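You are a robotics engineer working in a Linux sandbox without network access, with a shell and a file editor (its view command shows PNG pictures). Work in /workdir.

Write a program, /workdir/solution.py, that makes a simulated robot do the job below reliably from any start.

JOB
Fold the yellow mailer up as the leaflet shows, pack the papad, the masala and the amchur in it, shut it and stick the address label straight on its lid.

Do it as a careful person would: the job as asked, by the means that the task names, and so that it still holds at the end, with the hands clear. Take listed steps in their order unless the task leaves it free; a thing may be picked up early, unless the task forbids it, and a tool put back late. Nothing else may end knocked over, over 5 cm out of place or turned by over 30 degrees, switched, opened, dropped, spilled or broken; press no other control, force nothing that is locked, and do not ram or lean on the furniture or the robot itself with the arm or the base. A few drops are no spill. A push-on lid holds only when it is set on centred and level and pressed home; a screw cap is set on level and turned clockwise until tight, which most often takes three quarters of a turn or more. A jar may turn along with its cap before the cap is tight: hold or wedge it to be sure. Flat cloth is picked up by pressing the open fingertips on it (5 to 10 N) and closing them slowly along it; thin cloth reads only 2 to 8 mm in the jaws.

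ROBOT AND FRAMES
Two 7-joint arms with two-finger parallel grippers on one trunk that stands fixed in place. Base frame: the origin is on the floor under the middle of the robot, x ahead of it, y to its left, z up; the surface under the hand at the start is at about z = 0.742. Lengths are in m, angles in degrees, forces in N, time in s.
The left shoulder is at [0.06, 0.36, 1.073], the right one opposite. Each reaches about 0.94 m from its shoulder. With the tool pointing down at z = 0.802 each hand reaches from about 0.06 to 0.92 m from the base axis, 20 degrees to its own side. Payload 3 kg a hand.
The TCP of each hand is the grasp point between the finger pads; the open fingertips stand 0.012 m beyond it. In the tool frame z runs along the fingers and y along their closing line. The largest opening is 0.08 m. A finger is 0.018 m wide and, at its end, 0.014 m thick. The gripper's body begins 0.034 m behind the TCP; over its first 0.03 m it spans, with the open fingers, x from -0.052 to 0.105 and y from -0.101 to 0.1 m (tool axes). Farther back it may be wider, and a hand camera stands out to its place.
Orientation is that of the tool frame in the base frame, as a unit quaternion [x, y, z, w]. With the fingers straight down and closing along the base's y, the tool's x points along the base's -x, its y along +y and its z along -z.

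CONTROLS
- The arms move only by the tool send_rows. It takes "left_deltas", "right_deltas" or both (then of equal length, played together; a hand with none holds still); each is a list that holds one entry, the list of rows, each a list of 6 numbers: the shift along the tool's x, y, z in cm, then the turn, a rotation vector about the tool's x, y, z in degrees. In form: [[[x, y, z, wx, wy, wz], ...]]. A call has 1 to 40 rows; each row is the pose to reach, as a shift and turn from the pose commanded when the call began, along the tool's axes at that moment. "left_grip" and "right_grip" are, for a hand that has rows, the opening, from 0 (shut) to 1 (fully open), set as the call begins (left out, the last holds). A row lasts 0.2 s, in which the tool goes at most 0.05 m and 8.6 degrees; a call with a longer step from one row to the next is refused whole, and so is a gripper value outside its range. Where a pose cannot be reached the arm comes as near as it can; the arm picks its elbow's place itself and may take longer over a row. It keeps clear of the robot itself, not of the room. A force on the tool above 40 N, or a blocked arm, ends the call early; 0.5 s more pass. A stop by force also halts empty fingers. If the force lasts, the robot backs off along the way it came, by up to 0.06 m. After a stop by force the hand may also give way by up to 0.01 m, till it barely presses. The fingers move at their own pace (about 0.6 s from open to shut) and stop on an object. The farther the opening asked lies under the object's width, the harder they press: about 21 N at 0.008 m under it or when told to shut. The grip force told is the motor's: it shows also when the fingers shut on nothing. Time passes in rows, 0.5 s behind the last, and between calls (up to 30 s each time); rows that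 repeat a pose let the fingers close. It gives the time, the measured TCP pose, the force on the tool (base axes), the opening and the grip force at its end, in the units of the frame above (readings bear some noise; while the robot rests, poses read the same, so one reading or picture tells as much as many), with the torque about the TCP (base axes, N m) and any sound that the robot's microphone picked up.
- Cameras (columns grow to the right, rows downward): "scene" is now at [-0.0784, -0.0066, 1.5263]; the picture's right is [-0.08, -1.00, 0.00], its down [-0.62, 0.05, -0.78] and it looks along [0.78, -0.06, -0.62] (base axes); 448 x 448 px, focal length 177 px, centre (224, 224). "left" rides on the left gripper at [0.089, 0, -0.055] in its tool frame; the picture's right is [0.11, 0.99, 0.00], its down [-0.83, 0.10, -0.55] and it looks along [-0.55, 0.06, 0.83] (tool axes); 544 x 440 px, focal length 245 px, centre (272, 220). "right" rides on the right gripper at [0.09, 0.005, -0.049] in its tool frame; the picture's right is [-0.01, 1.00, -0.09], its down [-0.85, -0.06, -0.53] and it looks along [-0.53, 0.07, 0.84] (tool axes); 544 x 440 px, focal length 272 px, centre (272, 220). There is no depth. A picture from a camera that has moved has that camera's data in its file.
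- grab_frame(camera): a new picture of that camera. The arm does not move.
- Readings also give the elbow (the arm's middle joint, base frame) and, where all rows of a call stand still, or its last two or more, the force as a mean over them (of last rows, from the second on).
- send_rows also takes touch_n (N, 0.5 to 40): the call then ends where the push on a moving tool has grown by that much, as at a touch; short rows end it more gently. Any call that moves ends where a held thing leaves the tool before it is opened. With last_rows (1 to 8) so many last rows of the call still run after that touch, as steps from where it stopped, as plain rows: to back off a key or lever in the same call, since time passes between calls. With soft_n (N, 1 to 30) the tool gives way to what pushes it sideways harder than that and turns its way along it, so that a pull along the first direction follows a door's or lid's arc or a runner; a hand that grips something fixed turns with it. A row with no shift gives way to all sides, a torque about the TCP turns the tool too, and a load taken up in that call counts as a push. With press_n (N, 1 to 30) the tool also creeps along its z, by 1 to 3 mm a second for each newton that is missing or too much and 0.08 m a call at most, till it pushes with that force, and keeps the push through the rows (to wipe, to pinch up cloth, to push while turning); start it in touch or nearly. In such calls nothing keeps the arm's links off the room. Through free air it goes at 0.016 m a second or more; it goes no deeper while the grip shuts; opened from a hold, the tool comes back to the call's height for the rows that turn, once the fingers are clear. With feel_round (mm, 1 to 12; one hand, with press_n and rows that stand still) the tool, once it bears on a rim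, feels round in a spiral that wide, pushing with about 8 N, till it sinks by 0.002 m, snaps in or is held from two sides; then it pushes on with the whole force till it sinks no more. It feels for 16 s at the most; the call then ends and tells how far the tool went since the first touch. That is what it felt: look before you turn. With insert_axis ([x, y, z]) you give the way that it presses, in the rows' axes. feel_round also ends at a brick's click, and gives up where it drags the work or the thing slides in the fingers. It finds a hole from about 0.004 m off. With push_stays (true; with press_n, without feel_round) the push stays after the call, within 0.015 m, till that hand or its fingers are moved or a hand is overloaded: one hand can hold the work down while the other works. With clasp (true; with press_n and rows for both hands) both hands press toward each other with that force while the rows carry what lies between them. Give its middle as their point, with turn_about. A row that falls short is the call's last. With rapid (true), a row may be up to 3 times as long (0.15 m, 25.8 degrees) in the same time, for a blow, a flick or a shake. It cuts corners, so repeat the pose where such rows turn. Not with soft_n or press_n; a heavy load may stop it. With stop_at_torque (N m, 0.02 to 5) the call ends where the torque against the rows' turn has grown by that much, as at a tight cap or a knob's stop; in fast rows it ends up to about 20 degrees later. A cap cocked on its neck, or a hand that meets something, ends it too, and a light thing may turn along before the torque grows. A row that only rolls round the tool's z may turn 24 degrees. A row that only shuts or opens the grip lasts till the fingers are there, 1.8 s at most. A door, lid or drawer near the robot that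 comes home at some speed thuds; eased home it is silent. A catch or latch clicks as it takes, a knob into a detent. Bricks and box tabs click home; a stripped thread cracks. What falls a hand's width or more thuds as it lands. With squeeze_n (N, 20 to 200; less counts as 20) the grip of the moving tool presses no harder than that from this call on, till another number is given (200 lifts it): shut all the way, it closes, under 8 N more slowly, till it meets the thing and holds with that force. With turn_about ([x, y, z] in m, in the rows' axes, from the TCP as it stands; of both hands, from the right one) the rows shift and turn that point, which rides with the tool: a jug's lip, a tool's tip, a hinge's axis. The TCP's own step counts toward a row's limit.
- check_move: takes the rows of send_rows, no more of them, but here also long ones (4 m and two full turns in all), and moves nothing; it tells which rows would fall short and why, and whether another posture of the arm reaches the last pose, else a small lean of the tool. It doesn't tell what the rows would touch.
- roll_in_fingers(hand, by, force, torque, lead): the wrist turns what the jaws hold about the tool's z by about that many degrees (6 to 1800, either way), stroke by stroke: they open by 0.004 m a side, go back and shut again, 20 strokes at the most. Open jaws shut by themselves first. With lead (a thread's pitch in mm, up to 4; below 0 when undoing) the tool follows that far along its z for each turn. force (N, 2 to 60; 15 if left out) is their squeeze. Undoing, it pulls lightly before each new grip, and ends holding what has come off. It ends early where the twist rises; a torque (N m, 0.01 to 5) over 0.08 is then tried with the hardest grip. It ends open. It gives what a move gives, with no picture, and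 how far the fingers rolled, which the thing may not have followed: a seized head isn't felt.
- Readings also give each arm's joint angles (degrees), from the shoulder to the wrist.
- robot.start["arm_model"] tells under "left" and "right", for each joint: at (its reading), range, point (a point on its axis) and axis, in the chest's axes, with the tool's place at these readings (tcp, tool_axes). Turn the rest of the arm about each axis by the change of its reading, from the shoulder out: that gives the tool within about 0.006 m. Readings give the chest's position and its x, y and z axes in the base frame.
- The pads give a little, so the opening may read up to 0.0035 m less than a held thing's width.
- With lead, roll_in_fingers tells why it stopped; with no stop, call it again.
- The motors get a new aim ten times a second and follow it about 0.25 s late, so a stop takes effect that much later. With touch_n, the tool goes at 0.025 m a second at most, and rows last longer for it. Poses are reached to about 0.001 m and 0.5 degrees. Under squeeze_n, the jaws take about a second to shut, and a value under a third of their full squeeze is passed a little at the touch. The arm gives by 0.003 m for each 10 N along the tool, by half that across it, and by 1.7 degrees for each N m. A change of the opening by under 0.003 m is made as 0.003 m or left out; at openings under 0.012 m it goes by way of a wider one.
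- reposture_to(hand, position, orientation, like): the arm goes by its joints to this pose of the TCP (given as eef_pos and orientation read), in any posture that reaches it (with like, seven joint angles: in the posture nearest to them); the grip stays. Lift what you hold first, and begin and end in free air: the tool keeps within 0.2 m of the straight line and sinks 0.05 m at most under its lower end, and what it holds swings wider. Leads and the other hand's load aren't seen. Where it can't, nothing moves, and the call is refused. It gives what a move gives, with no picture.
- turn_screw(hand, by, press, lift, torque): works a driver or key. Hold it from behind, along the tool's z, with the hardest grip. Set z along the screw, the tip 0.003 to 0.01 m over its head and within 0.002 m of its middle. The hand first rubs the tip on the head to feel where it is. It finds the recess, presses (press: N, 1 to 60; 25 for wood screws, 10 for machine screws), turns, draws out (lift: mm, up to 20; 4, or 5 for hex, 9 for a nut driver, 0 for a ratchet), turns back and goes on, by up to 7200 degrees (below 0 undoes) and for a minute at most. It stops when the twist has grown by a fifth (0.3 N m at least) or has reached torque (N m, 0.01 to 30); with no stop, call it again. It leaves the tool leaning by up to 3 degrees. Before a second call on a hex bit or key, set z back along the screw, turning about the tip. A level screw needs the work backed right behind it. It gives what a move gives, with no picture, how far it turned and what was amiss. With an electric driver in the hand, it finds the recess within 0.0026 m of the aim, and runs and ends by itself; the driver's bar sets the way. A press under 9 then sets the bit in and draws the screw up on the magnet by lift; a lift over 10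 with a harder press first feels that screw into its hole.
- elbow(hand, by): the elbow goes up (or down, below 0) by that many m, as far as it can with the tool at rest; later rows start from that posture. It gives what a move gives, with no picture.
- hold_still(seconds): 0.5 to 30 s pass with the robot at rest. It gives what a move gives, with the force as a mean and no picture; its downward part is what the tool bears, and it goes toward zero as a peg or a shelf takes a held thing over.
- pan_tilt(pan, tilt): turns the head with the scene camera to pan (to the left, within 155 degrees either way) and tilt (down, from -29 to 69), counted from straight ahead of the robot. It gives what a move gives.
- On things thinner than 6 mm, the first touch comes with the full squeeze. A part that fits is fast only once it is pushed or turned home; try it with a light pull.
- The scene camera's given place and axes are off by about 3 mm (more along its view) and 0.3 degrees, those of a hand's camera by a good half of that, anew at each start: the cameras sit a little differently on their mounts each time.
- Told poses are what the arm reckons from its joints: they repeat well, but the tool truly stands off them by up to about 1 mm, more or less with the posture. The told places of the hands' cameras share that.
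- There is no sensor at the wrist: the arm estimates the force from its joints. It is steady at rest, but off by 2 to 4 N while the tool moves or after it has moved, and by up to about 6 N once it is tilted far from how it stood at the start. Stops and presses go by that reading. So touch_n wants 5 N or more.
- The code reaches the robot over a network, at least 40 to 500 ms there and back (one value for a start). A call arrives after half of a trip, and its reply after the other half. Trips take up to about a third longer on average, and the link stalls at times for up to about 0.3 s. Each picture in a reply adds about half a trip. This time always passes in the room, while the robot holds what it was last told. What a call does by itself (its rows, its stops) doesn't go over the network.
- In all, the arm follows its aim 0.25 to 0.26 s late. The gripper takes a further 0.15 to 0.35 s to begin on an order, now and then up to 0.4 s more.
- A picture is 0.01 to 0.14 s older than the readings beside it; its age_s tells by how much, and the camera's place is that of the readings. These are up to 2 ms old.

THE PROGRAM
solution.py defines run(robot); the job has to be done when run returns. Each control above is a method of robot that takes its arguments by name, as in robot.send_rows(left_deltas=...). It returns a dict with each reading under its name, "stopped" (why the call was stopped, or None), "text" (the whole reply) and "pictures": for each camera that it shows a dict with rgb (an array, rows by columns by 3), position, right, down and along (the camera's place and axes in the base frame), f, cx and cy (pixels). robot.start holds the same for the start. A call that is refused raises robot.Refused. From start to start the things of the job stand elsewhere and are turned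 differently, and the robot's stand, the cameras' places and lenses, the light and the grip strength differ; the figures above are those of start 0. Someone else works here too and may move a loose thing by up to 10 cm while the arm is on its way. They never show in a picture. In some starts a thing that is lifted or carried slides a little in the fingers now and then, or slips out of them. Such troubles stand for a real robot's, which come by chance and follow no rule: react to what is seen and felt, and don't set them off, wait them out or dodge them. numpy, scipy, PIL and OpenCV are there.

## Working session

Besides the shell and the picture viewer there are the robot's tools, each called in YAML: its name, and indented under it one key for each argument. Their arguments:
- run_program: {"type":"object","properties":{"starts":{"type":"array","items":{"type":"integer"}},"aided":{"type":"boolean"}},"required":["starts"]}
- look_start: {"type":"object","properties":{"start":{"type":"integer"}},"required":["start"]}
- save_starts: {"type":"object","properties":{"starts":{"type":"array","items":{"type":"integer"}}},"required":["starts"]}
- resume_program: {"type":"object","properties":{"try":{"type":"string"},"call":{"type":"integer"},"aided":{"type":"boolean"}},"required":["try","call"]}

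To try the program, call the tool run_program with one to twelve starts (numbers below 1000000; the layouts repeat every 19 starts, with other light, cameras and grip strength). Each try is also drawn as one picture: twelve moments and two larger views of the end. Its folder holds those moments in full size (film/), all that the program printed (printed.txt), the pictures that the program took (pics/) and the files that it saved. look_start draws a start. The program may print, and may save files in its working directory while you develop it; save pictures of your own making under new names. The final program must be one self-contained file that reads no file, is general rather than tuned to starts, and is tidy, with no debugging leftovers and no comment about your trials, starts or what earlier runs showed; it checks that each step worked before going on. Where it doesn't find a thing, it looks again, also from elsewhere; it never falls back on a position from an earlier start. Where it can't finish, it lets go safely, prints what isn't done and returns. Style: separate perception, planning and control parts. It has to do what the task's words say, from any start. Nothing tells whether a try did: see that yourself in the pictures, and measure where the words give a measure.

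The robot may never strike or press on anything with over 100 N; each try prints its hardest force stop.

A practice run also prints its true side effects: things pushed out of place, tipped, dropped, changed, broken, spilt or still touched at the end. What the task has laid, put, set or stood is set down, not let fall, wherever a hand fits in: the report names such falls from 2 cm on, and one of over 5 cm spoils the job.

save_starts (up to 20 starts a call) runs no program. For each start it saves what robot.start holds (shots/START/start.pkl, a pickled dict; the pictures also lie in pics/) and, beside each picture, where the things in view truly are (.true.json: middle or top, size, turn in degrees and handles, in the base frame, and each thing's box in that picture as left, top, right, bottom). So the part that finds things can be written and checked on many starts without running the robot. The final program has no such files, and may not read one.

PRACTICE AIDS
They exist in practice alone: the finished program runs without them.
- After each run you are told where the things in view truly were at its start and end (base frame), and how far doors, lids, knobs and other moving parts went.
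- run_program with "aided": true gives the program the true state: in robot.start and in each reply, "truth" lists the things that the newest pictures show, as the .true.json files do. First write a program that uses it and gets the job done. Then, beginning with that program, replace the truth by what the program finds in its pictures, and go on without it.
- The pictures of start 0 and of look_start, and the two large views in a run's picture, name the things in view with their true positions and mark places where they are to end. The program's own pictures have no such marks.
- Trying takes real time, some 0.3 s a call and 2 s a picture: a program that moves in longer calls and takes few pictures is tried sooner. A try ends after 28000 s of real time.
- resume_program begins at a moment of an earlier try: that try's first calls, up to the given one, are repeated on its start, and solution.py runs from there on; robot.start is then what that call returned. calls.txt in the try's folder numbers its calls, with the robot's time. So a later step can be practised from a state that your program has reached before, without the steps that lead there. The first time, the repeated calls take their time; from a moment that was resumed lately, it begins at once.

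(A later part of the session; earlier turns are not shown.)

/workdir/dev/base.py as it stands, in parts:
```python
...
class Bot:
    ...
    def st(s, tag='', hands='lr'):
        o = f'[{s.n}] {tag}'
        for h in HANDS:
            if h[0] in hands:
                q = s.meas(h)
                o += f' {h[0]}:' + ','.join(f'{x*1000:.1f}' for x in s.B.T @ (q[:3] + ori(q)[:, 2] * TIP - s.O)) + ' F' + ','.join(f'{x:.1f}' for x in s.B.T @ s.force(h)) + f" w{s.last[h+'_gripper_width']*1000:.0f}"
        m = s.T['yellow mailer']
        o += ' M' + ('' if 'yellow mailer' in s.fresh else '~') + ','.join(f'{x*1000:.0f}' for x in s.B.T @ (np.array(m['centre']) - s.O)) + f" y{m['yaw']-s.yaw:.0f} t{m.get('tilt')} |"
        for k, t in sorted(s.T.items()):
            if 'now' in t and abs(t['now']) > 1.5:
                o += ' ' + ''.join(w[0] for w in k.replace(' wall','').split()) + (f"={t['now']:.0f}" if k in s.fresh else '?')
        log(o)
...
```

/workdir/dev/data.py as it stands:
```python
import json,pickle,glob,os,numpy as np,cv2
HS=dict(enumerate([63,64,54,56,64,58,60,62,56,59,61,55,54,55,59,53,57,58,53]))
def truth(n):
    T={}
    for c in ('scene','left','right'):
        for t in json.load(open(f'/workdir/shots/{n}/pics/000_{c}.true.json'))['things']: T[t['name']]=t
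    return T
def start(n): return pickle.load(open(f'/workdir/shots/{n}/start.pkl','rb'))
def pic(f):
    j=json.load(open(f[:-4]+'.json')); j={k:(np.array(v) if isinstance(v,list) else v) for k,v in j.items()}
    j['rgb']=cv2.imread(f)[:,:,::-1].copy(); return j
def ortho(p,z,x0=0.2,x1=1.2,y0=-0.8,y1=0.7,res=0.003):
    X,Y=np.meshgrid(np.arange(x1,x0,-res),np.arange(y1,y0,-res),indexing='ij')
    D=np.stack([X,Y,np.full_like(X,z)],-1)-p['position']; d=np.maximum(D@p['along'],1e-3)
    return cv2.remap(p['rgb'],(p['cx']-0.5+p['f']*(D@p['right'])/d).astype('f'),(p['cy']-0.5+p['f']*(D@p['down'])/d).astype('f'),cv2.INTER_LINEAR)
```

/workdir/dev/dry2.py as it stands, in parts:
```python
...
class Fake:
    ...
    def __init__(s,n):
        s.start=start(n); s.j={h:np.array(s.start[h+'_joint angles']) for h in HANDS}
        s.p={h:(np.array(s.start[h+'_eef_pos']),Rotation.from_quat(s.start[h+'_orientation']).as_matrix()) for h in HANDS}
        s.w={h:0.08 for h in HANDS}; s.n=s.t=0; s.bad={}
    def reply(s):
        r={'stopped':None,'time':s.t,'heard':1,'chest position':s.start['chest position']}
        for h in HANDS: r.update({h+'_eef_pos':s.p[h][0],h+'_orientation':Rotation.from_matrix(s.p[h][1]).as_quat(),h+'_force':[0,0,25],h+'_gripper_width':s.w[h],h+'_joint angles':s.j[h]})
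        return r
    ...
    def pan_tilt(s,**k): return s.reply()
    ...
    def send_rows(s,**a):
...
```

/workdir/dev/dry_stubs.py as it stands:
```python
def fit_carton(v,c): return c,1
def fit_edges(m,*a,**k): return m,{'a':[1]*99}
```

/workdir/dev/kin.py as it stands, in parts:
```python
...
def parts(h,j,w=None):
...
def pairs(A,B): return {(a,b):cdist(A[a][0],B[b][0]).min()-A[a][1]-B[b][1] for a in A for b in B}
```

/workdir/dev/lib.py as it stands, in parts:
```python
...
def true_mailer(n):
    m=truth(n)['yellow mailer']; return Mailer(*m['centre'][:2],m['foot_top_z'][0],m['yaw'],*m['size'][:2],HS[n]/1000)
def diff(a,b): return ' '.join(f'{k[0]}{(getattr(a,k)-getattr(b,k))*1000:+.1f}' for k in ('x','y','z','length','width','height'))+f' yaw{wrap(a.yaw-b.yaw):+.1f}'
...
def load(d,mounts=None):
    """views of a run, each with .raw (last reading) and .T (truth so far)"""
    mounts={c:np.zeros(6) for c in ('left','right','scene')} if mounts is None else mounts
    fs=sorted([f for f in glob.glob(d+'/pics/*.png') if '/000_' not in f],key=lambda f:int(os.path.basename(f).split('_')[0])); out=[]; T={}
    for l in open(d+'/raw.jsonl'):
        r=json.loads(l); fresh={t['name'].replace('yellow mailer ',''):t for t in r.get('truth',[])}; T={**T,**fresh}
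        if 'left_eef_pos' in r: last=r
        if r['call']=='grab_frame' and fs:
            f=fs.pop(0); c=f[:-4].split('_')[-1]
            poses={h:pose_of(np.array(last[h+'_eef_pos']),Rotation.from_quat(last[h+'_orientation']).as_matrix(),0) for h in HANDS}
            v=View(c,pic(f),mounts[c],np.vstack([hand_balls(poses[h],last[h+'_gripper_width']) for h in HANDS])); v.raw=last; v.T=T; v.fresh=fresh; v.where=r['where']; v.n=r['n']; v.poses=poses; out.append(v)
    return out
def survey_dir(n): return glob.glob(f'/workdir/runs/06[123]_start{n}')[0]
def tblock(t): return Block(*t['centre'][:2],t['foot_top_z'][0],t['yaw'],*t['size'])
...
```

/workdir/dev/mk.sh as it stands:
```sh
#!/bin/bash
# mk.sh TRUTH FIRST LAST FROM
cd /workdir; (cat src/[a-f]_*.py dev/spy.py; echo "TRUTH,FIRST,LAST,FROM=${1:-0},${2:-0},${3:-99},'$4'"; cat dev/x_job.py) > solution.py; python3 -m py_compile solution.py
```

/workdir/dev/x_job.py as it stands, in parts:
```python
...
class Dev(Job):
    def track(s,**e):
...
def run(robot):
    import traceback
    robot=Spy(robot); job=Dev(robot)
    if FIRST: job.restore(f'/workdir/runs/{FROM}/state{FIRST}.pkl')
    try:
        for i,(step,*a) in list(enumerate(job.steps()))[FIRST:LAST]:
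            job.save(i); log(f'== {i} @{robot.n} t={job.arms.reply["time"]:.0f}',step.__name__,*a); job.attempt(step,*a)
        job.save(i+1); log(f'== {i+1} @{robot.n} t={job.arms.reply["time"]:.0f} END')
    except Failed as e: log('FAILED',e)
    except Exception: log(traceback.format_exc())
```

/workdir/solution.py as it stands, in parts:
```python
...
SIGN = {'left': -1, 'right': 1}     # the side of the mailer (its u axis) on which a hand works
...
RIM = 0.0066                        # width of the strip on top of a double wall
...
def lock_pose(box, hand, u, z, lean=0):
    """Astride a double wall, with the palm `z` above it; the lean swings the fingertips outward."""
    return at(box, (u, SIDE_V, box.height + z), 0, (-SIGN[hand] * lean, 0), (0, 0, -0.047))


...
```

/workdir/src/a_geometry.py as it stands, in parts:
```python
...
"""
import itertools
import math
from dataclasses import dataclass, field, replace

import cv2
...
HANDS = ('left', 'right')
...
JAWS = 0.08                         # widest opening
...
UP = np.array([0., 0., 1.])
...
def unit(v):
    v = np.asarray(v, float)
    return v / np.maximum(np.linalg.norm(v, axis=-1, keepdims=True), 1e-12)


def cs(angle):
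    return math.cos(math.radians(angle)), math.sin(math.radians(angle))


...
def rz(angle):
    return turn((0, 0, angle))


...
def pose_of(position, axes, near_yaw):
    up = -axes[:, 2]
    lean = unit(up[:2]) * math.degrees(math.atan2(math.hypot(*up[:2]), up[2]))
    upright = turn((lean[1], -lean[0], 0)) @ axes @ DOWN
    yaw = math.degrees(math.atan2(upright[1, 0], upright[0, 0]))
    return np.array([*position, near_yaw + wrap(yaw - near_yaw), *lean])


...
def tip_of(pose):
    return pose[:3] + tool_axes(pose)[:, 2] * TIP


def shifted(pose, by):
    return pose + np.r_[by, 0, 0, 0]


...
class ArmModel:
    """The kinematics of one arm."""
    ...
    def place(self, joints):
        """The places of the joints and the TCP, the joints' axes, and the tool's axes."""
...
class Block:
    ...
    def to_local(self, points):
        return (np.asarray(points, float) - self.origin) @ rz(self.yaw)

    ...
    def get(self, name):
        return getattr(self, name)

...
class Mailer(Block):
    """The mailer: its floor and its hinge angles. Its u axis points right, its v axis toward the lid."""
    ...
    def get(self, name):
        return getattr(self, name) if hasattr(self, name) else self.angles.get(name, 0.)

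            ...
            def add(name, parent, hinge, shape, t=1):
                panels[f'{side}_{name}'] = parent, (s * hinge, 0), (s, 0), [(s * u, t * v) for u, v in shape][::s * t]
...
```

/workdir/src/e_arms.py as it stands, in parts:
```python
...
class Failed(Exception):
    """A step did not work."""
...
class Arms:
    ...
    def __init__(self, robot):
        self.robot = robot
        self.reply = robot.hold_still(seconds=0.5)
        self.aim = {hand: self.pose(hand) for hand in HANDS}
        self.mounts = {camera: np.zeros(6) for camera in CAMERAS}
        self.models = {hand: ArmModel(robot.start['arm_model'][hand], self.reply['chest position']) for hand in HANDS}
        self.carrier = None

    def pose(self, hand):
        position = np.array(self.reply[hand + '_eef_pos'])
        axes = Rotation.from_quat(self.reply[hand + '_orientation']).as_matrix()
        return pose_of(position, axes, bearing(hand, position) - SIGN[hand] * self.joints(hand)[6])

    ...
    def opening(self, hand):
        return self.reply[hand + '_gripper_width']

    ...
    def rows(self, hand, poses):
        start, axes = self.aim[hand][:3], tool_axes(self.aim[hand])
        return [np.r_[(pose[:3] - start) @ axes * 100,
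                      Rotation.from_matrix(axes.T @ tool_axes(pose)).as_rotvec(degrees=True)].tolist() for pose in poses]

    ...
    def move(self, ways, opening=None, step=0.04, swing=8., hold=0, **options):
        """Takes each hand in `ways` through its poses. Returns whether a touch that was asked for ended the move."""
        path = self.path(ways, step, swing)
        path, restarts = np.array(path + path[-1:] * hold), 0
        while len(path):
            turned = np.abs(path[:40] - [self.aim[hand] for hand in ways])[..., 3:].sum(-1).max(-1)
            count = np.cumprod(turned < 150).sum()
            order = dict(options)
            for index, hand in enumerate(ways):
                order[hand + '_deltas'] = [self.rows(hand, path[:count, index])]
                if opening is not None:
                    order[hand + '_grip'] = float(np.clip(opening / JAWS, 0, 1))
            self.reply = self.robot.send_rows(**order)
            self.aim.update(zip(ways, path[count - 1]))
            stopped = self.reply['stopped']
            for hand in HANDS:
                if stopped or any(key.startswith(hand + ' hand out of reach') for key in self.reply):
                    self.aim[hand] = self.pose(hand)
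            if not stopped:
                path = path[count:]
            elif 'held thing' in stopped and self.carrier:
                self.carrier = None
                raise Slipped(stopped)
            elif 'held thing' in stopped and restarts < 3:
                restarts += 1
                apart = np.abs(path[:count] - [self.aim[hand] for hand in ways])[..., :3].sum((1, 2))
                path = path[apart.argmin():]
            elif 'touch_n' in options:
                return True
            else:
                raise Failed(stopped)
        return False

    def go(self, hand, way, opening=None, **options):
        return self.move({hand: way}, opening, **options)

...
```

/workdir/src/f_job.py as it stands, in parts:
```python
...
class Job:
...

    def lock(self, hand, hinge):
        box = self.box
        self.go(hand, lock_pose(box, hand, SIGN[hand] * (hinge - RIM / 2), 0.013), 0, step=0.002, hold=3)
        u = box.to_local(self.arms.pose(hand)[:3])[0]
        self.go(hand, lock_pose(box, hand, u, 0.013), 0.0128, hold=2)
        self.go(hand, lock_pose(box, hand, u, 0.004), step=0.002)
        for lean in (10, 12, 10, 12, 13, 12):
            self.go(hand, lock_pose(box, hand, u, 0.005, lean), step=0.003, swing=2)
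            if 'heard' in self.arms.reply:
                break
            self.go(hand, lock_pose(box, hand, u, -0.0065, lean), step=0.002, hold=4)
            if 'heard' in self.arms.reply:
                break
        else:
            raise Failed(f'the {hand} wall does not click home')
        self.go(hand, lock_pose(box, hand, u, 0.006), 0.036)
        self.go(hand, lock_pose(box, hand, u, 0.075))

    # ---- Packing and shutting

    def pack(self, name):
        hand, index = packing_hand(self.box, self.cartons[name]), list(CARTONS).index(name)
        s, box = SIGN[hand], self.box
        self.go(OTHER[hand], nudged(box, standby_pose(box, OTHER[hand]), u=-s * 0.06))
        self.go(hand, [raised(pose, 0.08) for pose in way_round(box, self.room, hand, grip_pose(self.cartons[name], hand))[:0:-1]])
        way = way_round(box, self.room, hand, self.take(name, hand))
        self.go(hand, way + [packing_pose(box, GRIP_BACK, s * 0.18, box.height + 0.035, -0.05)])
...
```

```bash
cd /workdir && cat > dev/calls.py <<'E'
"""calls.py run first last [hands]"""
import sys,json,glob,pickle
exec(open('/workdir/src/a_geometry.py').read())
d=glob.glob('/workdir/runs/'+sys.argv[1].replace('_','_start'))[0]; a,b=int(sys.argv[2]),int(sys.argv[3]); hs=sys.argv[4] if len(sys.argv)>4 else 'lr'
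box=Mailer(**pickle.load(open(max(glob.glob(d+'/state*.pkl'),key=lambda f:int(f.split('state')[-1][:-4])),'rb'))['box']); T={}; last={}
tr=[]
try:
    f=open(d+'/tracks.pkl','rb')
    while 1: tr.append(pickle.load(f))
except Exception: pass
print(f'L/2 {box.length*500:.1f} W/2 {box.width*500:.1f} H {box.height*1000:.1f}')
for l in open(d+'/raw.jsonl'):
    r=json.loads(l); F={t['name'].replace('yellow mailer ',''):t for t in r.get('truth',[])}; T.update(F)
    if not a<=r['n']<=b or 'left_eef_pos' not in r or r['call']=='grab_frame': continue
    old=[t for t in tr if t[1]<r['n']]
    if old: box=Mailer(**old[-1][4])
    o=f"{r['n']} {r['where'][0]}"
    for h in HANDS:
        if h[0] in hs:
            p=pose_of(np.array(r[h+'_eef_pos']),Rotation.from_quat(r[h+'_orientation']).as_matrix(),0)
            o+=f' {h[0]}:'+','.join(f'{x*1000:.1f}' for x in box.to_local(tip_of(p)))+' F'+','.join(f'{x:.0f}' for x in r[h+'_force']@rz(box.yaw))+f" w{r[h+'_gripper_width']*1000:.1f}/{r[h+'_finger_force']:.0f}"
            if 'j' in hs: o+=' j'+','.join(f'{x:.0f}' for x in r[h+'_joint angles'])
    if 'yellow mailer' in F:
        m=F['yellow mailer']; e=box.to_local(m['centre'])*1000
        if np.abs(e[:2]).max()>1.5 or m['tilt']: o+=f" M{e[0]:.0f},{e[1]:.0f} t{m['tilt']}"
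    for k,t in sorted(F.items()):
        if 'now' in t and abs(t['now']-last.get(k,0))>1.5: o+=' '+''.join(w[0] for w in k.replace(' wall','').split())+f"={t['now']:.0f}"; last[k]=t['now']
    print(o+(' STOP' if r['stopped'] else '')+(' CLICK' if 'heard' in r else ''))
E
python3 dev/calls.py 064_3 179 187 l; python3 dev/calls.py 064_0 220 234 l;  python3 dev/calls.py 064_0 259 264 r; python3 dev/calls.py 064_1 204 218 l; python3 dev/calls.py 064_1 243 255 r
cat > dev/surv.py <<'E'
exec(open('/workdir/dev/lib.py').read())
for d in sorted(glob.glob('/workdir/runs/'+sys.argv[1]+'_*')):
    n=int(d.split('start')[-1])%19; print(n,diff(Mailer(**pickle.load(open(d+'/state1.pkl','rb'))['box']),true_mailer(n)))
E
python3 dev/surv.py 064; python3 dev/calls.py 064_14 15 16 l
```

```text
L/2 88.3 W/2 53.0 H 55.9
179 lock+4 l:-82.8,-22.0,22.7 F4,0,2 w13.0/1 M1,3 t0 f=87 lbe=90 lfe=90 li=121 lo=90 lt=53 rbe=80 rfe=82
180 lock+5 l:-82.7,-22.1,14.4 F3,0,7 w13.3/1 M1,3 t0
181 lock+7 l:-90.5,-22.3,15.1 F8,-3,-0 w13.3/3 M-4,3 t0 lt=57
182 lock+10 l:-89.4,-21.7,13.5 F-0,-5,29 w12.8/1 M-4,3 t0 li=116 lt=63
183 lock+7 l:-91.6,-23.3,14.3 F6,-1,-3 w13.6/3 M-5,3 t0
184 lock+10 l:-91.3,-23.2,13.0 F-2,-5,26 w13.3/4 M-5,3 t0 f=85 li=111 lt=69
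185 lock+7 l:-91.7,-22.5,13.6 F-1,-0,-0 w12.5/1 M-6,4 t0 li=114 lt=66 STOP
186 lock+7 l:-91.2,-21.7,14.7 F-0,-0,-1 w12.8/1 M-5,4 t0
187 lock+10 l:-90.6,-21.3,13.3 F-1,-0,1 w12.8/2 M-5,4 t0 STOP
L/2 94.5 W/2 52.8 H 63.2
220 lock+4 l:-89.0,-22.0,29.4 F4,-0,0 w13.7/2 M2,1 t0 f=87 lbe=90 lfe=90 li=122 lo=90 lt=52 rbe=79 rfe=81
221 lock+5 l:-88.6,-21.5,22.6 F1,-1,8 w13.7/1 M2,1 t0
222 lock+7 l:-93.6,-23.0,23.0 F11,0,2 w15.1/5 lt=58
223 lock+10 l:-92.8,-22.3,22.0 F3,-5,26 w13.7/1 li=118 lt=62
224 lock+7 l:-95.2,-22.4,22.4 F11,-0,1 w15.5/5
225 lock+10 l:-94.5,-22.5,21.7 F5,-6,23 w14.0/2 li=116 lt=64
226 lock+7 l:-94.9,-22.8,22.0 F9,-2,-1 w14.8/3 M-2,1 t0
227 lock+10 l:-93.8,-22.5,21.4 F3,-5,24 w13.3/0 M-2,1 t0 li=111 lt=69
228 lock+7 l:-95.5,-23.2,22.1 F11,-2,-2 w15.5/5 M-2,1 t0 li=113 lt=67
229 lock+10 l:-94.4,-22.5,21.0 F3,-6,23 w13.7/1 M-2,1 t0 li=108 lt=72
230 lock+7 l:-96.0,-22.9,22.9 F10,-2,-3 w15.1/5 M-2,-0 t0 li=110 lt=70
231 lock+10 l:-95.4,-22.3,20.4 F4,-5,19 w14.0/2 M-3,1 t0 li=104 lt=76
232 lock+7 l:-96.3,-23.0,21.9 F8,-1,-2 w15.1/4 M-3,0 t0 li=107 lt=73
233 lock+10 l:-95.4,-22.6,19.8 F2,-4,20 w13.7/1 M-3,1 t0 li=98 lt=82 CLICK
234 lock+15 l:-89.7,-22.0,22.4 F0,-0,2 w35.6/0 M-3,1 t0 li=97
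L/2 94.5 W/2 52.8 H 63.2
259 roll_side+11 r:76.5,-21.4,29.1 F0,-0,1 w44.3/1 f=90 lbe=89 lfe=90 li=97 lo=90 lt=83 rbe=89 rfe=89 ri=119 ro=87 rt=21
260 roll_side+12 r:82.3,-21.2,29.9 F1,0,-1 w28.4/1 ri=132 ro=90 rt=18
261 leave_wall+1 r:82.2,-21.1,29.8 F-0,0,-1 w28.1/1 b=88 l=3
262 lock+2 r:91.3,-20.9,29.1 F1,-0,0 w14.0/14 M3,1 t0 ri=128 rt=41
263 lock+4 r:91.3,-20.9,28.6 F1,-0,1 w11.2/19 M2,1 t0 ri=126 rt=49
264 lock+5 r:91.5,-20.8,22.9 F1,0,1 w14.0/3 M3,2 t0 ri=124 STOP
L/2 87.5 W/2 54.6 H 63.7
204 roll_side+14 l:-76.1,-22.4,31.6 F3,1,-1 w26.4/2 b=79 f=90 lbe=90 lfe=90 li=130 lo=90 lt=22 rbe=81 rfe=82
205 lock+2 l:-84.8,-22.4,29.8 F3,0,1 w8.9/23 li=122 lt=57
206 lock+4 l:-84.0,-22.4,30.0 F3,1,-1 w13.4/1 lt=52
207 lock+5 l:-84.1,-21.9,23.0 F2,-1,4 w13.4/1
208 lock+7 l:-89.4,-22.3,23.2 F10,-0,0 w14.6/5 M-2,1 t0 lt=58
209 lock+10 l:-88.7,-22.3,22.3 F1,-4,27 w13.7/2 M-2,1 t0 li=118 lt=62
210 lock+7 l:-91.2,-23.3,22.6 F12,-1,-3 w14.9/6 M-3,0 t0
211 lock+10 l:-90.3,-22.8,21.7 F1,-6,24 w13.7/3 M-3,0 t0 li=114 lt=66
212 lock+7 l:-90.8,-22.5,22.1 F7,1,-2 w13.9/4 M-3,0 t0 li=116 lt=64
213 lock+10 l:-89.7,-22.4,21.5 F-0,-3,24 w13.0/0 M-3,0 t0 li=110 lt=70
214 lock+7 l:-91.7,-23.6,22.6 F11,-0,-3 w14.9/6 M-4,-0 t0 li=111 lt=69
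215 lock+10 l:-91.0,-22.8,20.8 F4,-5,22 w13.2/1 M-4,-0 t0 li=105 lt=75
216 lock+7 l:-92.1,-22.9,22.4 F12,-1,-3 w14.9/6 M-4,-0 t0
217 lock+10 l:-91.5,-22.6,20.0 F3,-4,17 w13.2/3 M-5,-0 t0 li=98 lt=82 CLICK
218 lock+15 l:-85.1,-22.0,22.5 F-1,2,-0 w36.5/0 M-4,-0 t0 li=95 lt=84
L/2 87.5 W/2 54.6 H 63.7
243 roll_side+11 r:70.8,-20.9,30.2 F-2,0,-0 w43.9/0 M1,2 t0 f=91 lbe=90 lfe=90 li=95 lo=90 lt=84 rbe=89 rfe=89 ri=117 ro=87 rt=23
244 roll_side+12 r:76.6,-20.3,30.7 F-1,-2,-2 w26.4/2 M1,2 t0 ri=131 ro=90
245 leave_wall+1 r:76.5,-19.7,30.8 F1,0,-2 w26.9/2 M1,2 t0 b=88 l=4 rt=19
246 lock+2 r:86.0,-19.5,30.0 F-0,-0,1 w11.3/18 M3,2 t0 ri=126 rt=48
247 lock+4 r:86.3,-20.2,28.6 F-1,1,-1 w13.9/8 M4,2 t0 rt=43
248 lock+5 r:86.6,-18.9,23.5 F1,0,6 w13.9/5 M4,3 t0 ri=124 rt=48
249 lock+7 r:93.5,-19.9,22.8 F-1,0,-2 w13.4/3 M8,2 t0 ri=121 rt=56 STOP
250 lock+7 r:94.5,-20.1,22.8 F-0,1,-2 w13.4/3 M9,2 t0
251 lock+10 r:94.0,-18.5,21.2 F2,-5,20 w14.4/5 M9,3 t0 ri=108 rt=70
252 lock+7 r:96.0,-19.9,22.5 F1,1,-2 w13.0/2 M9,2 t0 ri=116 rt=63
253 lock+10 r:96.1,-19.9,22.0 F1,0,-1 w13.0/2 M9,2 t0 STOP
254 lock+10 r:95.6,-18.8,20.3 F2,-4,17 w14.2/5 M10,3 t0 ri=99 rt=81 CLICK
255 lock+15 r:86.0,-19.7,23.9 F-0,0,-2 w36.0/0 M7,4 t0
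0 x-0.1 y-0.2 z+0.5 l-0.1 w+0.5 h+0.2 yaw-0.5
1 x+0.0 y-0.4 z+0.4 l-0.9 w+0.2 h-0.3 yaw-0.2
14 x-0.1 y+0.2 z-0.4 l-0.1 w+0.7 h+1.7 yaw-0.2
3 x+0.0 y-0.2 z+1.0 l-0.4 w+0.0 h-0.1 yaw-0.1
L/2 90.5 W/2 53.3 H 60.7
15 survey+22 l:-178.3,52.2,11.3 F1,1,-0 w0.0/30 M-179,53 t0
16 survey+23 l:-178.2,52.4,2.7 F-0,1,0 w0.0/30 M-179,53 t0 STOP
```

```bash
cd /workdir && python3 - <<'E'
p='src/f_job.py'; s=open(p).read()
i=s.index('    def lock('); j=s.index('    # ---- Packing and shutting')
s=s[:i]+'''    def lock(self, hand, hinge):
        """Pinches the double wall, then presses its rim down with the palm while the fingers loosely guide it."""
        box = self.box
        self.go(hand, lock_pose(box, hand, SIGN[hand] * (hinge - RIM / 2), 0.013), 0, step=0.002, hold=10)
        u = box.to_local(self.arms.pose(hand)[:3])[0]
        self.go(hand, lock_pose(box, hand, u, 0.013), max(0.0128, self.arms.opening(hand) + 0.003), hold=4)
        self.go(hand, lock_pose(box, hand, u, 0.006), step=0.002)
        for lean in (10, 12, 10, 13, 11, 14, 12, 15):
            self.go(hand, lock_pose(box, hand, u, 0.005, lean), step=0.003, swing=2)
            if 'heard' not in self.arms.reply:
                self.go(hand, self.arms.aim[hand], hold=18, press_n=28)
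            if 'heard' in self.arms.reply:
                break
        else:
            raise Failed(f'the {hand} wall does not click home')
        self.go(hand, lock_pose(box, hand, u, 0.006), 0.036)
        self.go(hand, lock_pose(box, hand, u, 0.075))

'''+s[j:]
open(p,'w').write(s)
p='src/e_arms.py'; s=open(p).read()
old=s[s.index("            stopped = self.reply['stopped']"):s.index("            elif 'held thing' in stopped and self.carrier")]
s=s.replace(old,'''            stopped = self.reply['stopped']
            short = [int(key.split()[-1]) for key in self.reply if 'hand out of reach, row' in key]
            if stopped or short or 'press_n' in options:
                self.aim.update({hand: self.pose(hand) for hand in (HANDS if stopped else ways)})
            if short and not stopped:
                restarts += 1
                path = path[min(short) + restarts // 2:]
                if restarts > 8:
                    raise Failed('an arm does not reach')
                path = np.array(self.path(dict(zip(ways, path.swapaxes(0, 1))), step, swing))
            elif not stopped:
                path = path[count:]
''')
open(p,'w').write(s)
p='dev/x_job.py'; s=open(p).read()
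s=s.replace("    try:\n        for i,(step","    try:\n        if 'custom' in globals(): return custom(job)\n        for i,(step")
open(p,'w').write(s)
E
sed -i 's#cat dev/x_job.py)#cat dev/x_job.py $X)#' dev/mk.sh
python3 - <<'E'
import json
for l in open('/workdir/runs/064_start1/raw.jsonl'):
    r=json.loads(l)
    if r['n'] in (386,388): print({k:v for k,v in r.items() if k not in('truth',) and not k.startswith(('left_','right_','chest'))})
E
grep -h "press_n" runs/0[0-5]*/solution.py | sort | uniq -c | sort -rn | head -5 | cut -c1-220
cat > tmp/x1.py <<'E'
def custom(job):
    b=job.track(); job.lock('right',b.length/2-0.0013); job.track()
E
X=tmp/x1.py dev/mk.sh 1 9 99 064_start0
```

```text
{'n': 386, 'call': 'send_rows', 'where': ['fold_flap+6'], 'stopped': None, 'time': 753.4, 'right hand out of reach, approached as far as the arm can': 'row 27 (row 27: the arm would meet the other arm; short by 0.007 m and 3.0 degrees)', "right joints allow a turn about the tool's z of": [0.0, -50.0], 'head pan, tilt': [1.8, 50.0]}
{'n': 388, 'call': 'send_rows', 'where': ['fold_flap+9'], 'stopped': None, 'time': 764.0, 'right hand out of reach, approached as far as the arm can': 'row 1 (row 1: the arm would meet the other arm; short by 0.003 m and 1.0 degrees)', "right joints allow a turn about the tool's z of": [0.0, -30.0], 'head pan, tilt': [1.8, 50.0]}
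     10     go(b,h,[arc(0)]*5+[arc(a) for a in (1.5,3,6,9,*range(12,top+1,4),*range(top-4,top//2,-4))],press_n=F,insert_axis=list(map(float,n))); b.st('pried')
      6     go(b,h,[arc(0,R,z)]*4+[arc(a,R,z) for a in (1.5,4,8,*range(13,top+3,5),top-8,top-16,top-24)],press_n=F,insert_axis=list(map(float,n))); b.st('pried')
      3     b.move(right=[b.cmd['right']]*6+[arc(a,H,U,0.0015) for a in (3,6,10,15,20,25,30,35,30,25,20)],press_n=9,insert_axis=[0,-0.97,0.25]); b.st('lifted')
      2     r=b.move(left=b.cmd['left'],hold=6,press_n=20,push_stays=True); b.st('pressL')
      1     r=b.move(left=b.cmd['left'],hold=6,press_n=25,push_stays=True); b.st('pressL')
```

resume_program:
  try: "064_start0"
  call: 261
  aided: true

```text
start 0: the program ran to its end; ended at 564 s after 28 calls; force stops 0; side effects: none; picture: runs/065_start0/film.png
truly, at the start (base frame, m): yellow mailer middle [0.52, -0.26, 0.744], turned -100.0 degrees; papad middle [0.598, 0.066, 0.751], turned 90.0 degrees; yellow mailer inside top [0.524, -0.261, 0.745], turned -100.0 degrees; masala middle [0.574, 0.168, 0.752], turned -62.0 degrees; amchur middle [0.802, -0.16, 0.753], turned -111.0 degrees; address label middle [0.692, -0.547, 0.818], turned -119.0 degrees; yellow mailer right back ear middle [0.58, -0.388, 0.744], turned to 0.0 degrees (shut 90.0, open 0.0); yellow mailer right outer wall middle [0.497, -0.384, 0.744], turned to -0.0 degrees (shut 90.0, open 0.0); yellow mailer right wall top middle [0.491, -0.419, 0.744], turned to -0.0 degrees (shut 90.0, open 0.0); yellow mailer right inner wall middle [0.485, -0.452, 0.744], turned to -0.0 degrees (shut 90.0, open 0.0); yellow mailer back wall middle [0.603, -0.276, 0.744], turned to -0.0 degrees (shut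 90.0, open 0.0); yellow mailer right lid wing middle [0.665, -0.395, 0.744], turned to 0.0 degrees (shut 90.0, open 0.0); yellow mailer right front ear middle [0.418, -0.358, 0.744], turned to -0.0 degrees (shut 90.0, open 0.0); yellow mailer lid middle [0.683, -0.291, 0.744], turned to -0.0 degrees (shut 90.0, open 0.0); yellow mailer front wall middle [0.438, -0.245, 0.744], turned to -0.0 degrees (shut 90.0, open 0.0); yellow mailer left inner wall middle [0.555, -0.069, 0.744], turned to -0.0 degrees (shut 90.0, open 0.0)
truly, at the end (base frame, m): yellow mailer middle [0.598, -0.042, 0.744], turned -67.0 degrees; papad middle [0.846, -0.328, 0.751], turned -8.0 degrees; yellow mailer inside top [0.601, -0.04, 0.745], turned -67.0 degrees; masala middle [0.611, -0.459, 0.752], turned -144.0 degrees; amchur middle [0.812, -0.413, 0.753], turned 173.0 degrees; address label middle [0.692, -0.547, 0.818], turned -119.0 degrees; yellow mailer right wall top middle [0.633, -0.126, 0.807], turned to 93.2 degrees (shut 90.0, open 0.0); yellow mailer right front ear middle [0.606, -0.138, 0.774], turned to 89.5 degrees (shut 90.0, open 0.0); yellow mailer right inner wall middle [0.632, -0.123, 0.776], turned to 86.2 degrees (shut 90.0, open 0.0); yellow mailer right outer wall middle [0.635, -0.129, 0.776], turned to 89.6 degrees (shut 90.0, open 0.0); yellow mailer right back ear middle [0.661, -0.114, 0.774], turned to 89.5 degrees (shut 90.0, open 0.0); yellow mailer right lid wing middle [0.687, -0.119, 0.858], turned to 0.0 degrees (shut 90.0, open 0.0); yellow mailer front wall middle [0.549, -0.063, 0.775], turned to 90.1 degrees (shut 90.0, open 0.0); yellow mailer lid middle [0.645, -0.022, 0.858], turned to 2.6 degrees (shut 90.0, open 0.0); yellow mailer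 back wall middle [0.646, -0.021, 0.776], turned to 89.1 degrees (shut 90.0, open 0.0); yellow mailer tuck flap middle [0.643, -0.023, 0.936], turned to 0.0 degrees (shut 90.0, open 0.0)
truly, parts that move: yellow mailer right back ear turns from 90 (shut) to 0 (open) degrees: 0 at the start, -7.3 to 134.8 on the way, 89.5 at the end; yellow mailer right outer wall turns from 90 (shut) to 0 (open) degrees: -0 at the start, -1.4 to 90.5 on the way, 89.6 at the end; yellow mailer right wall top turns from 90 (shut) to 0 (open) degrees: -0 at the start, -0.2 to 95 on the way, 93.2 at the end; yellow mailer right inner wall turns from 90 (shut) to 0 (open) degrees: -0 at the start, -0 to 133.2 on the way, 86.2 at the end; yellow mailer back wall turns from 90 (shut) to 0 (open) degrees: -0 at the start, -0 to 89.1 on the way, 89.1 at the end; yellow mailer right lid wing turns from 90 (shut) to 0 (open) degrees: 0 at the start, 0 to 0 on the way, 0 at the end; yellow mailer right front ear turns from 90 (shut) to 0 (open) degrees: -0 at the start, -4.6 to 138.5 on the way, 89.5 at the end; yellow mailer lid turns from 90 (shut) to 0 (open) degrees: -0 at the start, -1.7 to 11.7 on the way, 2.6 at the end
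```

```bash
cd /workdir; cp runs/064_start0/state9.pkl runs/065_start0/; python3 dev/calls.py 065_0 5 25 r;  python3 dev/calls.py 064_14 64 65 lrj; python3 dev/calls.py 064_1 385 386 lrj; python3 dev/dry2.py 14 1 | grep -v "tuck\|wing"
```

```text
L/2 94.5 W/2 52.8 H 63.2
5 lock+3 r:89.7,-21.0,29.4 F0,1,-1 w9.4/19 M-1,3 t0 b=88 f=90 lt=83 l=3 rfe=90 ri=124 ro=90 rt=54
6 lock+5 r:90.2,-20.5,29.7 F-0,0,-0 w13.3/1 M1,3 t0 rt=48
7 lock+6 r:90.7,-20.5,24.3 F1,1,4 w14.0/2 M2,2 t0
8 lock+8 r:98.2,-20.9,23.0 F-1,1,-0 w15.1/5 M7,2 t0 rt=52
9 lock+10 r:100.4,-18.2,20.5 F0,-6,26 w14.8/4 M7,4 t2 ri=109 rt=70
10 lock+8 r:100.0,-18.6,20.7 F1,2,20 w14.8/4 M7,4 t0
11 lock+10 r:99.9,-18.4,20.7 F-0,-0,28 w14.8/4 M7,4 t0
12 lock+8 r:99.7,-18.7,20.7 F2,4,24 w15.5/5 M7,4 t1
13 lock+10 r:99.8,-18.8,20.6 F2,2,29 w15.1/5 M7,4 t1
14 lock+8 r:99.3,-19.1,20.6 F2,8,24 w14.8/4 M7,4 t0
15 lock+10 r:99.4,-19.2,20.6 F0,7,29 w14.8/4 M7,4 t0
16 lock+8 r:99.2,-20.1,20.8 F1,9,26 w14.8/5 M7,3 t0
17 lock+10 r:99.2,-20.4,20.8 F1,8,28 w14.8/4 M7,3 t0
18 lock+8 r:99.4,-20.9,20.4 F-1,8,25 w14.8/4 M7,3 t0
19 lock+10 r:99.5,-20.9,20.4 F-2,7,28 w14.4/4 M7,3 t0
20 lock+8 r:99.7,-21.1,20.4 F-3,5,25 w14.8/4 M7,3 t0
21 lock+10 r:99.9,-21.5,20.7 F-3,3,28 w14.8/5 M7,2 t0
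22 lock+8 r:100.2,-21.8,20.7 F-5,4,24 w14.8/4 M7,1 t0
23 lock+10 r:102.3,-21.8,18.0 F-4,3,28 w14.8/4 M8,1 t1 ri=86 rt=95 CLICK
24 lock+15 r:92.7,-21.8,18.3 F-1,1,21 w35.6/0 M8,1 t3
25 lock+16 r:92.9,-24.7,75.6 F-0,0,-2 w35.6/0 M11,-2 t0 rt=93
L/2 90.5 W/2 53.3 H 60.7
64 fold_front+11 l:-78.9,15.7,4.7 F-4,1,13 w80.0/0 j42,36,-7,114,24,41,31 r:62.5,-169.1,1.7 F-1,-1,-1 w79.8/0 j-94,-26,142,153,66,18,-119 M-0,2 t0 f=11
65 fold_front+12 l:-77.9,15.9,4.8 F-2,3,12 w80.0/0 j42,36,-7,114,24,41,31 r:60.4,-90.3,48.2 F-3,-4,3 w79.6/0 j-129,-16,161,145,53,25,-122 M1,5 t0 f=104
L/2 87.5 W/2 54.6 H 63.7
385 fold_flap+5 l:-98.3,-33.2,57.4 F-6,-3,18 w79.9/1 j54,25,-10,134,100,-2,-62 r:27.1,52.3,227.1 F0,-0,2 w0.0/22 j19,27,18,96,-9,59,-72 b=90 f=91 lbe=90 lfe=90 li=95 llw=92 lo=90 lt=84 l=3 rlw=92
386 fold_flap+6 l:-98.2,-33.1,57.4 F-5,-3,18 w79.9/0 j54,25,-10,134,100,-2,-62 r:25.9,-27.6,124.4 F1,-2,1 w0.0/22 j-18,34,54,124,-56,34,-38 l=26 rt=81 tf=122
== 14 t643 calls 220 [0.51, -0.06, -75.0]
  fold_right_back_ear+3 l box/left_back_ear 0
  pack+10 l fing/right_rim 8; l fing/right_inner 8; l j1 0; l REACH -14
  pack+13 l REACH -22; l j1 0
  pack+14 l REACH -22; l j1 0
  pack+16 l REACH -21; l j1 0
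  pack+17 l REACH -12; l j1 0
  pack+19 l REACH -6; l j1 0
  fold_flap+1 l j1 0
  fold_flap+6 r body/flap -10
  fold_flap+9 r body/flap -10
  fold_flap+10 l j1 1
  stick_label+24 l j1 2; l REACH -12
  stick_label+25 l REACH -14; l j1 2
  stick_label+29 r j5 2; r REACH -23
  stick_label+31 l REACH -32; l j1 2
  stick_label+32 l REACH -32; l j1 2
  stick_label+33 l REACH -30; l j1 2
  stick_label+34 l REACH -11; l j1 2
== 1 t681 calls 239 [0.53, 0.03, -75.0]
  fold_right_back_ear+3 l box/left_back_ear 0
  pack+10 l fing/right_rim 8; l fing/right_inner 8; l body/left_rim 2
  pack+13 l body/left_rim 1
  fold_flap+6 l5ah-body 1; r body/flap -10; l5ah-l7 -14
  fold_flap+9 l5ah-l7 -13; r body/flap -10; l5ah-belly -4
  fold_flap+10 l5ah-belly -1
  stick_label+20 l5ah-body 4
  stick_label+31 l5a-l5ah -18
  stick_label+32 l5ah-body -5; l5a-l5ah -18
  stick_label+33 l5a-l5ah -18; l5ah-l5ah -16
  stick_label+34 l5ah-l5ah -10
```

```bash
cd /workdir && cat > tmp/u.py <<'E'
import json,numpy as np,sys
exec(open('/workdir/dev/lib.py').read())
s=start(0); AM={h:ArmModel(s['arm_model'][h],s['chest position']) for h in HANDS}
def swivel(h,j):
    P=AM[h].place(np.array(j))[0]; a=unit(P[5]-P[0]); e=P[3]-P[0]; l=unit(np.cross(UP,a)); return np.degrees(np.arctan2(e@l,e@np.cross(a,l)))
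for d,h in (('064_start14','right'),('064_start1','left'),('064_start1','right')):
    prev=None; o=[]
    for l in open(f'runs/{d}/raw.jsonl'):
        r=json.loads(l)
        if h+'_joint angles' not in r: continue
        j=r[h+'_joint angles']; w=swivel(h,j)
        if prev is None or abs(w-prev[0])>7 or abs(j[2]-prev[1])>40: o.append(f"{r['n']} {r['where'][-1][-12:]} sw{w:.0f} ("+','.join(f'{x:.0f}' for x in j)+')'); prev=w,j[2]
    print(d,h,' | '.join(o))
E
python3 tmp/u.py
```

```text
064_start14 right 1 __init__+1 sw-1 (30,15,5,103,-2,62,35) | 21 survey+18 sw-9 (30,36,15,96,-13,60,-7) | 25 survey+27 sw-1 (6,3,11,124,3,65,1) | 28 drag+9 sw-8 (24,36,14,123,-12,13,-22) | 30 drag+11 sw-19 (-12,40,31,122,-22,26,-79) | 33 drag+14 sw19 (-27,-25,43,149,36,49,-75) | 38 drag+8 sw-12 (-24,16,46,136,-6,29,-62) | 43 drag+14 sw22 (-32,-27,48,148,39,50,-77) | 52 fold_front+5 sw16 (-92,-26,144,152,65,17,-114) | 65 old_front+12 sw5 (-129,-16,161,145,53,25,-122) | 68 old_front+15 sw-3 (-120,4,126,152,21,35,-116)
064_start1 left 1 __init__+1 sw0 (9,1,5,120,-0,59,14) | 11 survey+18 sw11 (23,37,18,96,-16,60,-5) | 15 survey+27 sw1 (-3,6,13,120,1,67,1) | 30 make_room+4 sw8 (-15,17,30,136,-6,30,-96) | 37 make_room+4 sw-4 (18,17,-13,149,3,12,23) | 69 drag+14 sw4 (38,-19,-11,153,1,35,-19) | 75 fold_front+3 sw-5 (38,39,-8,111,24,43,30) | 105 fold_back+5 sw9 (-5,25,20,117,32,41,-81) | 118 fold_back+16 sw-1 (8,-4,14,158,2,25,-5) | 164 _left_ears+4 sw-18 (38,37,-28,141,-30,-29,36) | 172 _left_ears+4 sw-6 (61,17,-21,155,31,11,66) | 184 roll_side+3 sw1 (41,-4,-21,158,-4,25,-0) | 197 roll_side+11 sw6 (7,17,21,150,67,5,-19) | 200 roll_side+11 sw-3 (42,21,-8,133,6,26,50) | 231 roll_side+4 sw4 (24,21,12,149,19,-10,7) | 268 pack+5 sw-4 (13,17,-12,151,-6,9,56) | 296 pack+6 sw-2 (81,3,-52,156,-7,19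,56) | 300 pack+10 sw-16 (66,37,-28,123,28,23,38) | 308 pack+19 sw3 (65,-4,-45,157,-6,25,1) | 310 pack+4 sw-12 (27,28,-27,114,27,40,-80) | 311 pack+5 sw-23 (39,41,-38,96,28,61,-12) | 313 pack+5 sw-13 (28,34,-23,108,28,40,-75) | 320 pack+6 sw-13 (111,14,-77,154,24,21,33) | 324 pack+10 sw-24 (75,43,-36,116,46,28,27) | 332 pack+19 sw6 (88,-6,-70,157,-13,26,5) | 333 fold_wing+2 sw2 (42,25,6,137,70,-13,-36) | 348 fold_wing+10 sw6 (92,-7,-74,156,-15,26,6) | 364 fold_wing+5 sw33 (129,-39,-121,144,5,-0,15) | 370 fold_wing+11 sw6 (90,-6,-71,157,-13,26,9) | 374 fold_flap+1 sw-4 (54,24,-10,137,89,-4,-50) | 389 fold_flap+10 sw5 (82,-6,-63,162,-15,21,-5) | 403 tuck+13 sw17 (73,-24,-44,152,-25,37,16)
064_start1 right 1 __init__+1 sw-1 (6,7,6,124,-1,49,13) | 57 drag+11 sw-9 (14,41,13,112,4,26,-86) | 59 drag+14 sw2 (13,-9,12,142,16,40,-52) | 65 drag+9 sw-7 (15,36,12,122,6,18,-68) | 69 drag+14 sw2 (11,-9,13,142,16,40,-52) | 80 fold_front+5 sw-5 (24,20,14,144,-14,18,-57) | 90 old_front+12 sw-17 (-4,32,33,132,-5,19,-80) | 93 old_front+15 sw-0 (-29,1,46,153,20,29,-110) | 99 fold_back+3 sw-10 (18,39,15,114,-17,32,24) | 107 fold_back+7 sw-18 (-15,33,35,119,-30,37,-70) | 118 fold_back+16 sw-10 (-16,20,31,128,-17,36,-37) | 128 t_back_ear+5 sw-25 (-12,51,31,109,-12,4,-40) | 129 t_back_ear+5 sw3 (35,37,-5,126,13,-4,-2) | 162 _left_ears+1 sw-6 (11,37,9,117,-12,27,-62) | 249 roll_side+17 sw3 (38,34,-6,119,-11,29,20) | 343 fold_wing+5 sw-11 (-0,42,17,96,31,52,-28) | 349 fold_wing+11 sw-3 (7,18,8,127,-5,35,-46) | 353 fold_wing+2 sw-14 (2,29,30,135,22,-1,-46) | 369 fold_wing+10 sw-2 (9,20,6,123,-3,36,-51) | 386 fold_flap+6 sw-26 (-18,34,54,124,-56,34,-38) | 393 tuck+2 sw-35 (-10,43,56,99,-41,60,-52) | 396 tuck+5 sw-20 (-3,34,37,122,-85,21,-9) | 397 tuck+6 sw-32 (-10,44,49,115,-50,44,-42) | 403 tuck+13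 sw-22 (-69,21,92,132,-16,44,-45)
```

```bash
cd /workdir && cat > tmp/u.py <<'E'
import json,glob,sys; sys.path.insert(0,'dev')
import kin,numpy as np
seen=set(); low=[]
for f in sorted(glob.glob('runs/*/raw.jsonl')):
    for l in open(f):
        r=json.loads(l)
        if 'left_joint angles' not in r: continue
        hit=[v for k,v in r.items() if 'out of reach' in k and 'other arm' in v]
        if not hit and (np.linalg.norm(np.subtract(r['left_eef_pos'],r['right_eef_pos']))>0.25 or f<'runs/040'): continue
        key=tuple(np.round(np.array(r['left_joint angles']+r['right_joint angles'])/8))
        if (key,bool(hit)) in seen: continue
        seen.add((key,bool(hit)))
        d=kin.pairs(*[kin.parts(h,r[h+'_joint angles'],r[h+'_gripper_width']) for h in ('left','right')])
        o=f[5:12]+' '+' '.join(f"{'-'.join(k)} {d[k]*1000:.0f}" for k in sorted(d,key=d.get)[:3])
        if hit: print('HIT',o,hit[0].split('short by')[-1])
        else: low.append((min(d.values()),o))
for _,o in sorted(low)[:14]: print(o)
E
python3 tmp/u.py
```

```text
HIT 008_sta pilot-body 0 l6-body 3 l7-body 4  0.006 m and 0.0 degrees)
HIT 011_sta l5ah-l6 -2 l5ah-l7 2 body-body 10  0.005 m and 0.0 degrees)
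HIT 013_sta l5ah-l6 -5 l5ah-l7 3 l5a-l6 12  0.024 m and 1.0 degrees)
HIT 013_sta l5ah-l6 3 l5ah-l7 6 l5ah-pilot 14  0.015 m and 4.0 degrees)
HIT 015_sta belly-cam 15 body-cam 19 belly-brk 29  0.007 m and 0.0 degrees)
HIT 015_sta belly-cam 14 body-cam 18 belly-brk 28  0.021 m and 1.0 degrees)
HIT 015_sta body-cam 19 belly-cam 21 box-cam 31  0.013 m and 3.0 degrees)
HIT 057_sta l5ah-l5 5 l5a-l5 7 l5ah-l5m 11  0.022 m and 0.0 degrees)
HIT 064_sta l5ah-l7 4 l5ah-l6 12 l5a-l7 21  0.007 m and 3.0 degrees)
HIT 064_sta body-body 38 belly-body 47 body-belly 54  0.004 m and 0.0 degrees)
059_sta body-cam 2 body-brk 17 fing-cam 17
064_sta l5ah-l7 4 l5ah-l6 12 l5a-l7 21
057_sta l5ah-l5 5 l5a-l5 8 l5ah-l5m 11
060_sta box-body 9 l5ah-l5ah 18 pilot-body 25
060_sta box-body 11 l5ah-l5ah 16 pilot-body 21
052_sta body-box 18 belly-box 36 body-l7 48
043_sta body-body 19 belly-body 32 body-belly 37
060_sta box-body 19 l5ah-l5ah 25 pilot-body 28
064_sta l5ah-l6 20 l5ah-l7 25 cam-body 30
064_sta body-body 21 body-fing 25 belly-body 32
064_sta body-body 21 body-fing 27 belly-body 31
042_sta body-body 22 belly-body 34 body-belly 37
051_sta body-body 22 fing-body 26 body-belly 32
047_sta body-body 22 body-belly 28 belly-body 28
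```

```bash
cd /workdir && python3 - <<'E'
p='src/e_arms.py'; s=open(p).read()
s=s.replace("short = [int(key.split()[-1]) for key in self.reply if 'hand out of reach, row' in key]","short = [int(re.search(r'\\d+', text).group()) for key, text in self.reply.items() if 'out of reach' in key]")
open(p,'w').write(s)
p='src/a_geometry.py'; s=open(p).read()
s=s.replace("import math\n","import math\nimport re\n")
open(p,'w').write(s)
p='src/f_job.py'; s=open(p).read()
old=s[s.index("        for lean in (10, 12, 10, 13, 11"):s.index("        else:\n            raise Failed(f'the {hand} wall does not")]
s=s.replace(old,'''        for lean in (10, 12, 10, 12, 13, 12, 14, 11, 13, 15, 12, 14):
            if (self.clicks(hand, lock_pose(box, hand, u, 0.005, lean), step=0.003, swing=2)
                    or self.clicks(hand, lock_pose(box, hand, u, -0.0065, lean), step=0.0015, hold=3)):
                break
''')
s=s.replace('''    def lock(self, hand, hinge):''','''    def clicks(self, hand, pose, **options):
        """Presses toward a pose, as far as the force limit allows, and listens."""
        with contextlib.suppress(Failed):
            self.go(hand, pose, **options)
        return self.arms.heard

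    def lock(self, hand, hinge):''')
s=s.replace("step=0.002, hold=10)","step=0.002, hold=6)")
open(p,'w').write(s)
p='src/e_arms.py'; s=open(p).read()
s=s.replace("if stopped or short or 'press_n' in options:","if stopped or short:")
s=s.replace("        self.carrier = None\n\n    def pose","        self.carrier = None         # the hand that carries something\n        self.heard = False          # whether the last move made a sound\n\n    def pose")
s=s.replace("path, restarts = np.array(path + path[-1:] * hold), 0","path, restarts, self.heard = np.array(path + path[-1:] * hold), 0, False")
s=s.replace("            stopped = self.reply['stopped']\n","            stopped, self.heard = self.reply['stopped'], self.heard or 'heard' in self.reply\n")
open(p,'w').write(s)
p='src/a_geometry.py'; s=open(p).read()
s=s.replace("import itertools\n","import contextlib\nimport itertools\n")
open(p,'w').write(s)
E
cat > tmp/x1.py <<'E'
def custom(job):
    a=job.arms; r=job.robot; g=np.random.default_rng(int(r.start['left_eef_pos'][0]*1e4)); r.pan_tilt(pan=0,tilt=-29)
    a.move({h:np.array([0.55,-SIGN[h]*0.25,1.1,0,0,0]) for h in HANDS},JAWS)
    for i in range(60):
        L=np.array([0.56,0.08,1.1,g.uniform(-130,40),g.uniform(-18,18),g.uniform(0,20)]); R=np.array([0.56,0.08,1.1+g.uniform(-.07,.07),g.uniform(-20,120),g.uniform(-18,18),-g.uniform(0,20)])
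        d=np.array([*cs(g.uniform(-150,-45)),0])
        try: a.move({'left':L,'right':shifted(R,d*0.29+[0,-0.05,0])},g.choice([0,JAWS]))
        except Failed: pass
        path=np.array(a.path({'right':[shifted(R,d*0.27),shifted(R,d*0.04)]},0.02,8))
        a.reply=r.send_rows(right_deltas=[a.rows('right',path[:40,0])]); a.aim={h:a.pose(h) for h in HANDS}
        try: a.go('right',shifted(R,d*0.29+[0,-0.05,0]))
        except Failed: pass
    a.move({h:np.array([0.5,-SIGN[h]*0.62,1.3,-SIGN[h]*50,-60*0.64,SIGN[h]*60*0.77]) for h in HANDS})
E
X=tmp/x1.py dev/mk.sh 0
```

```text
(no output)
```

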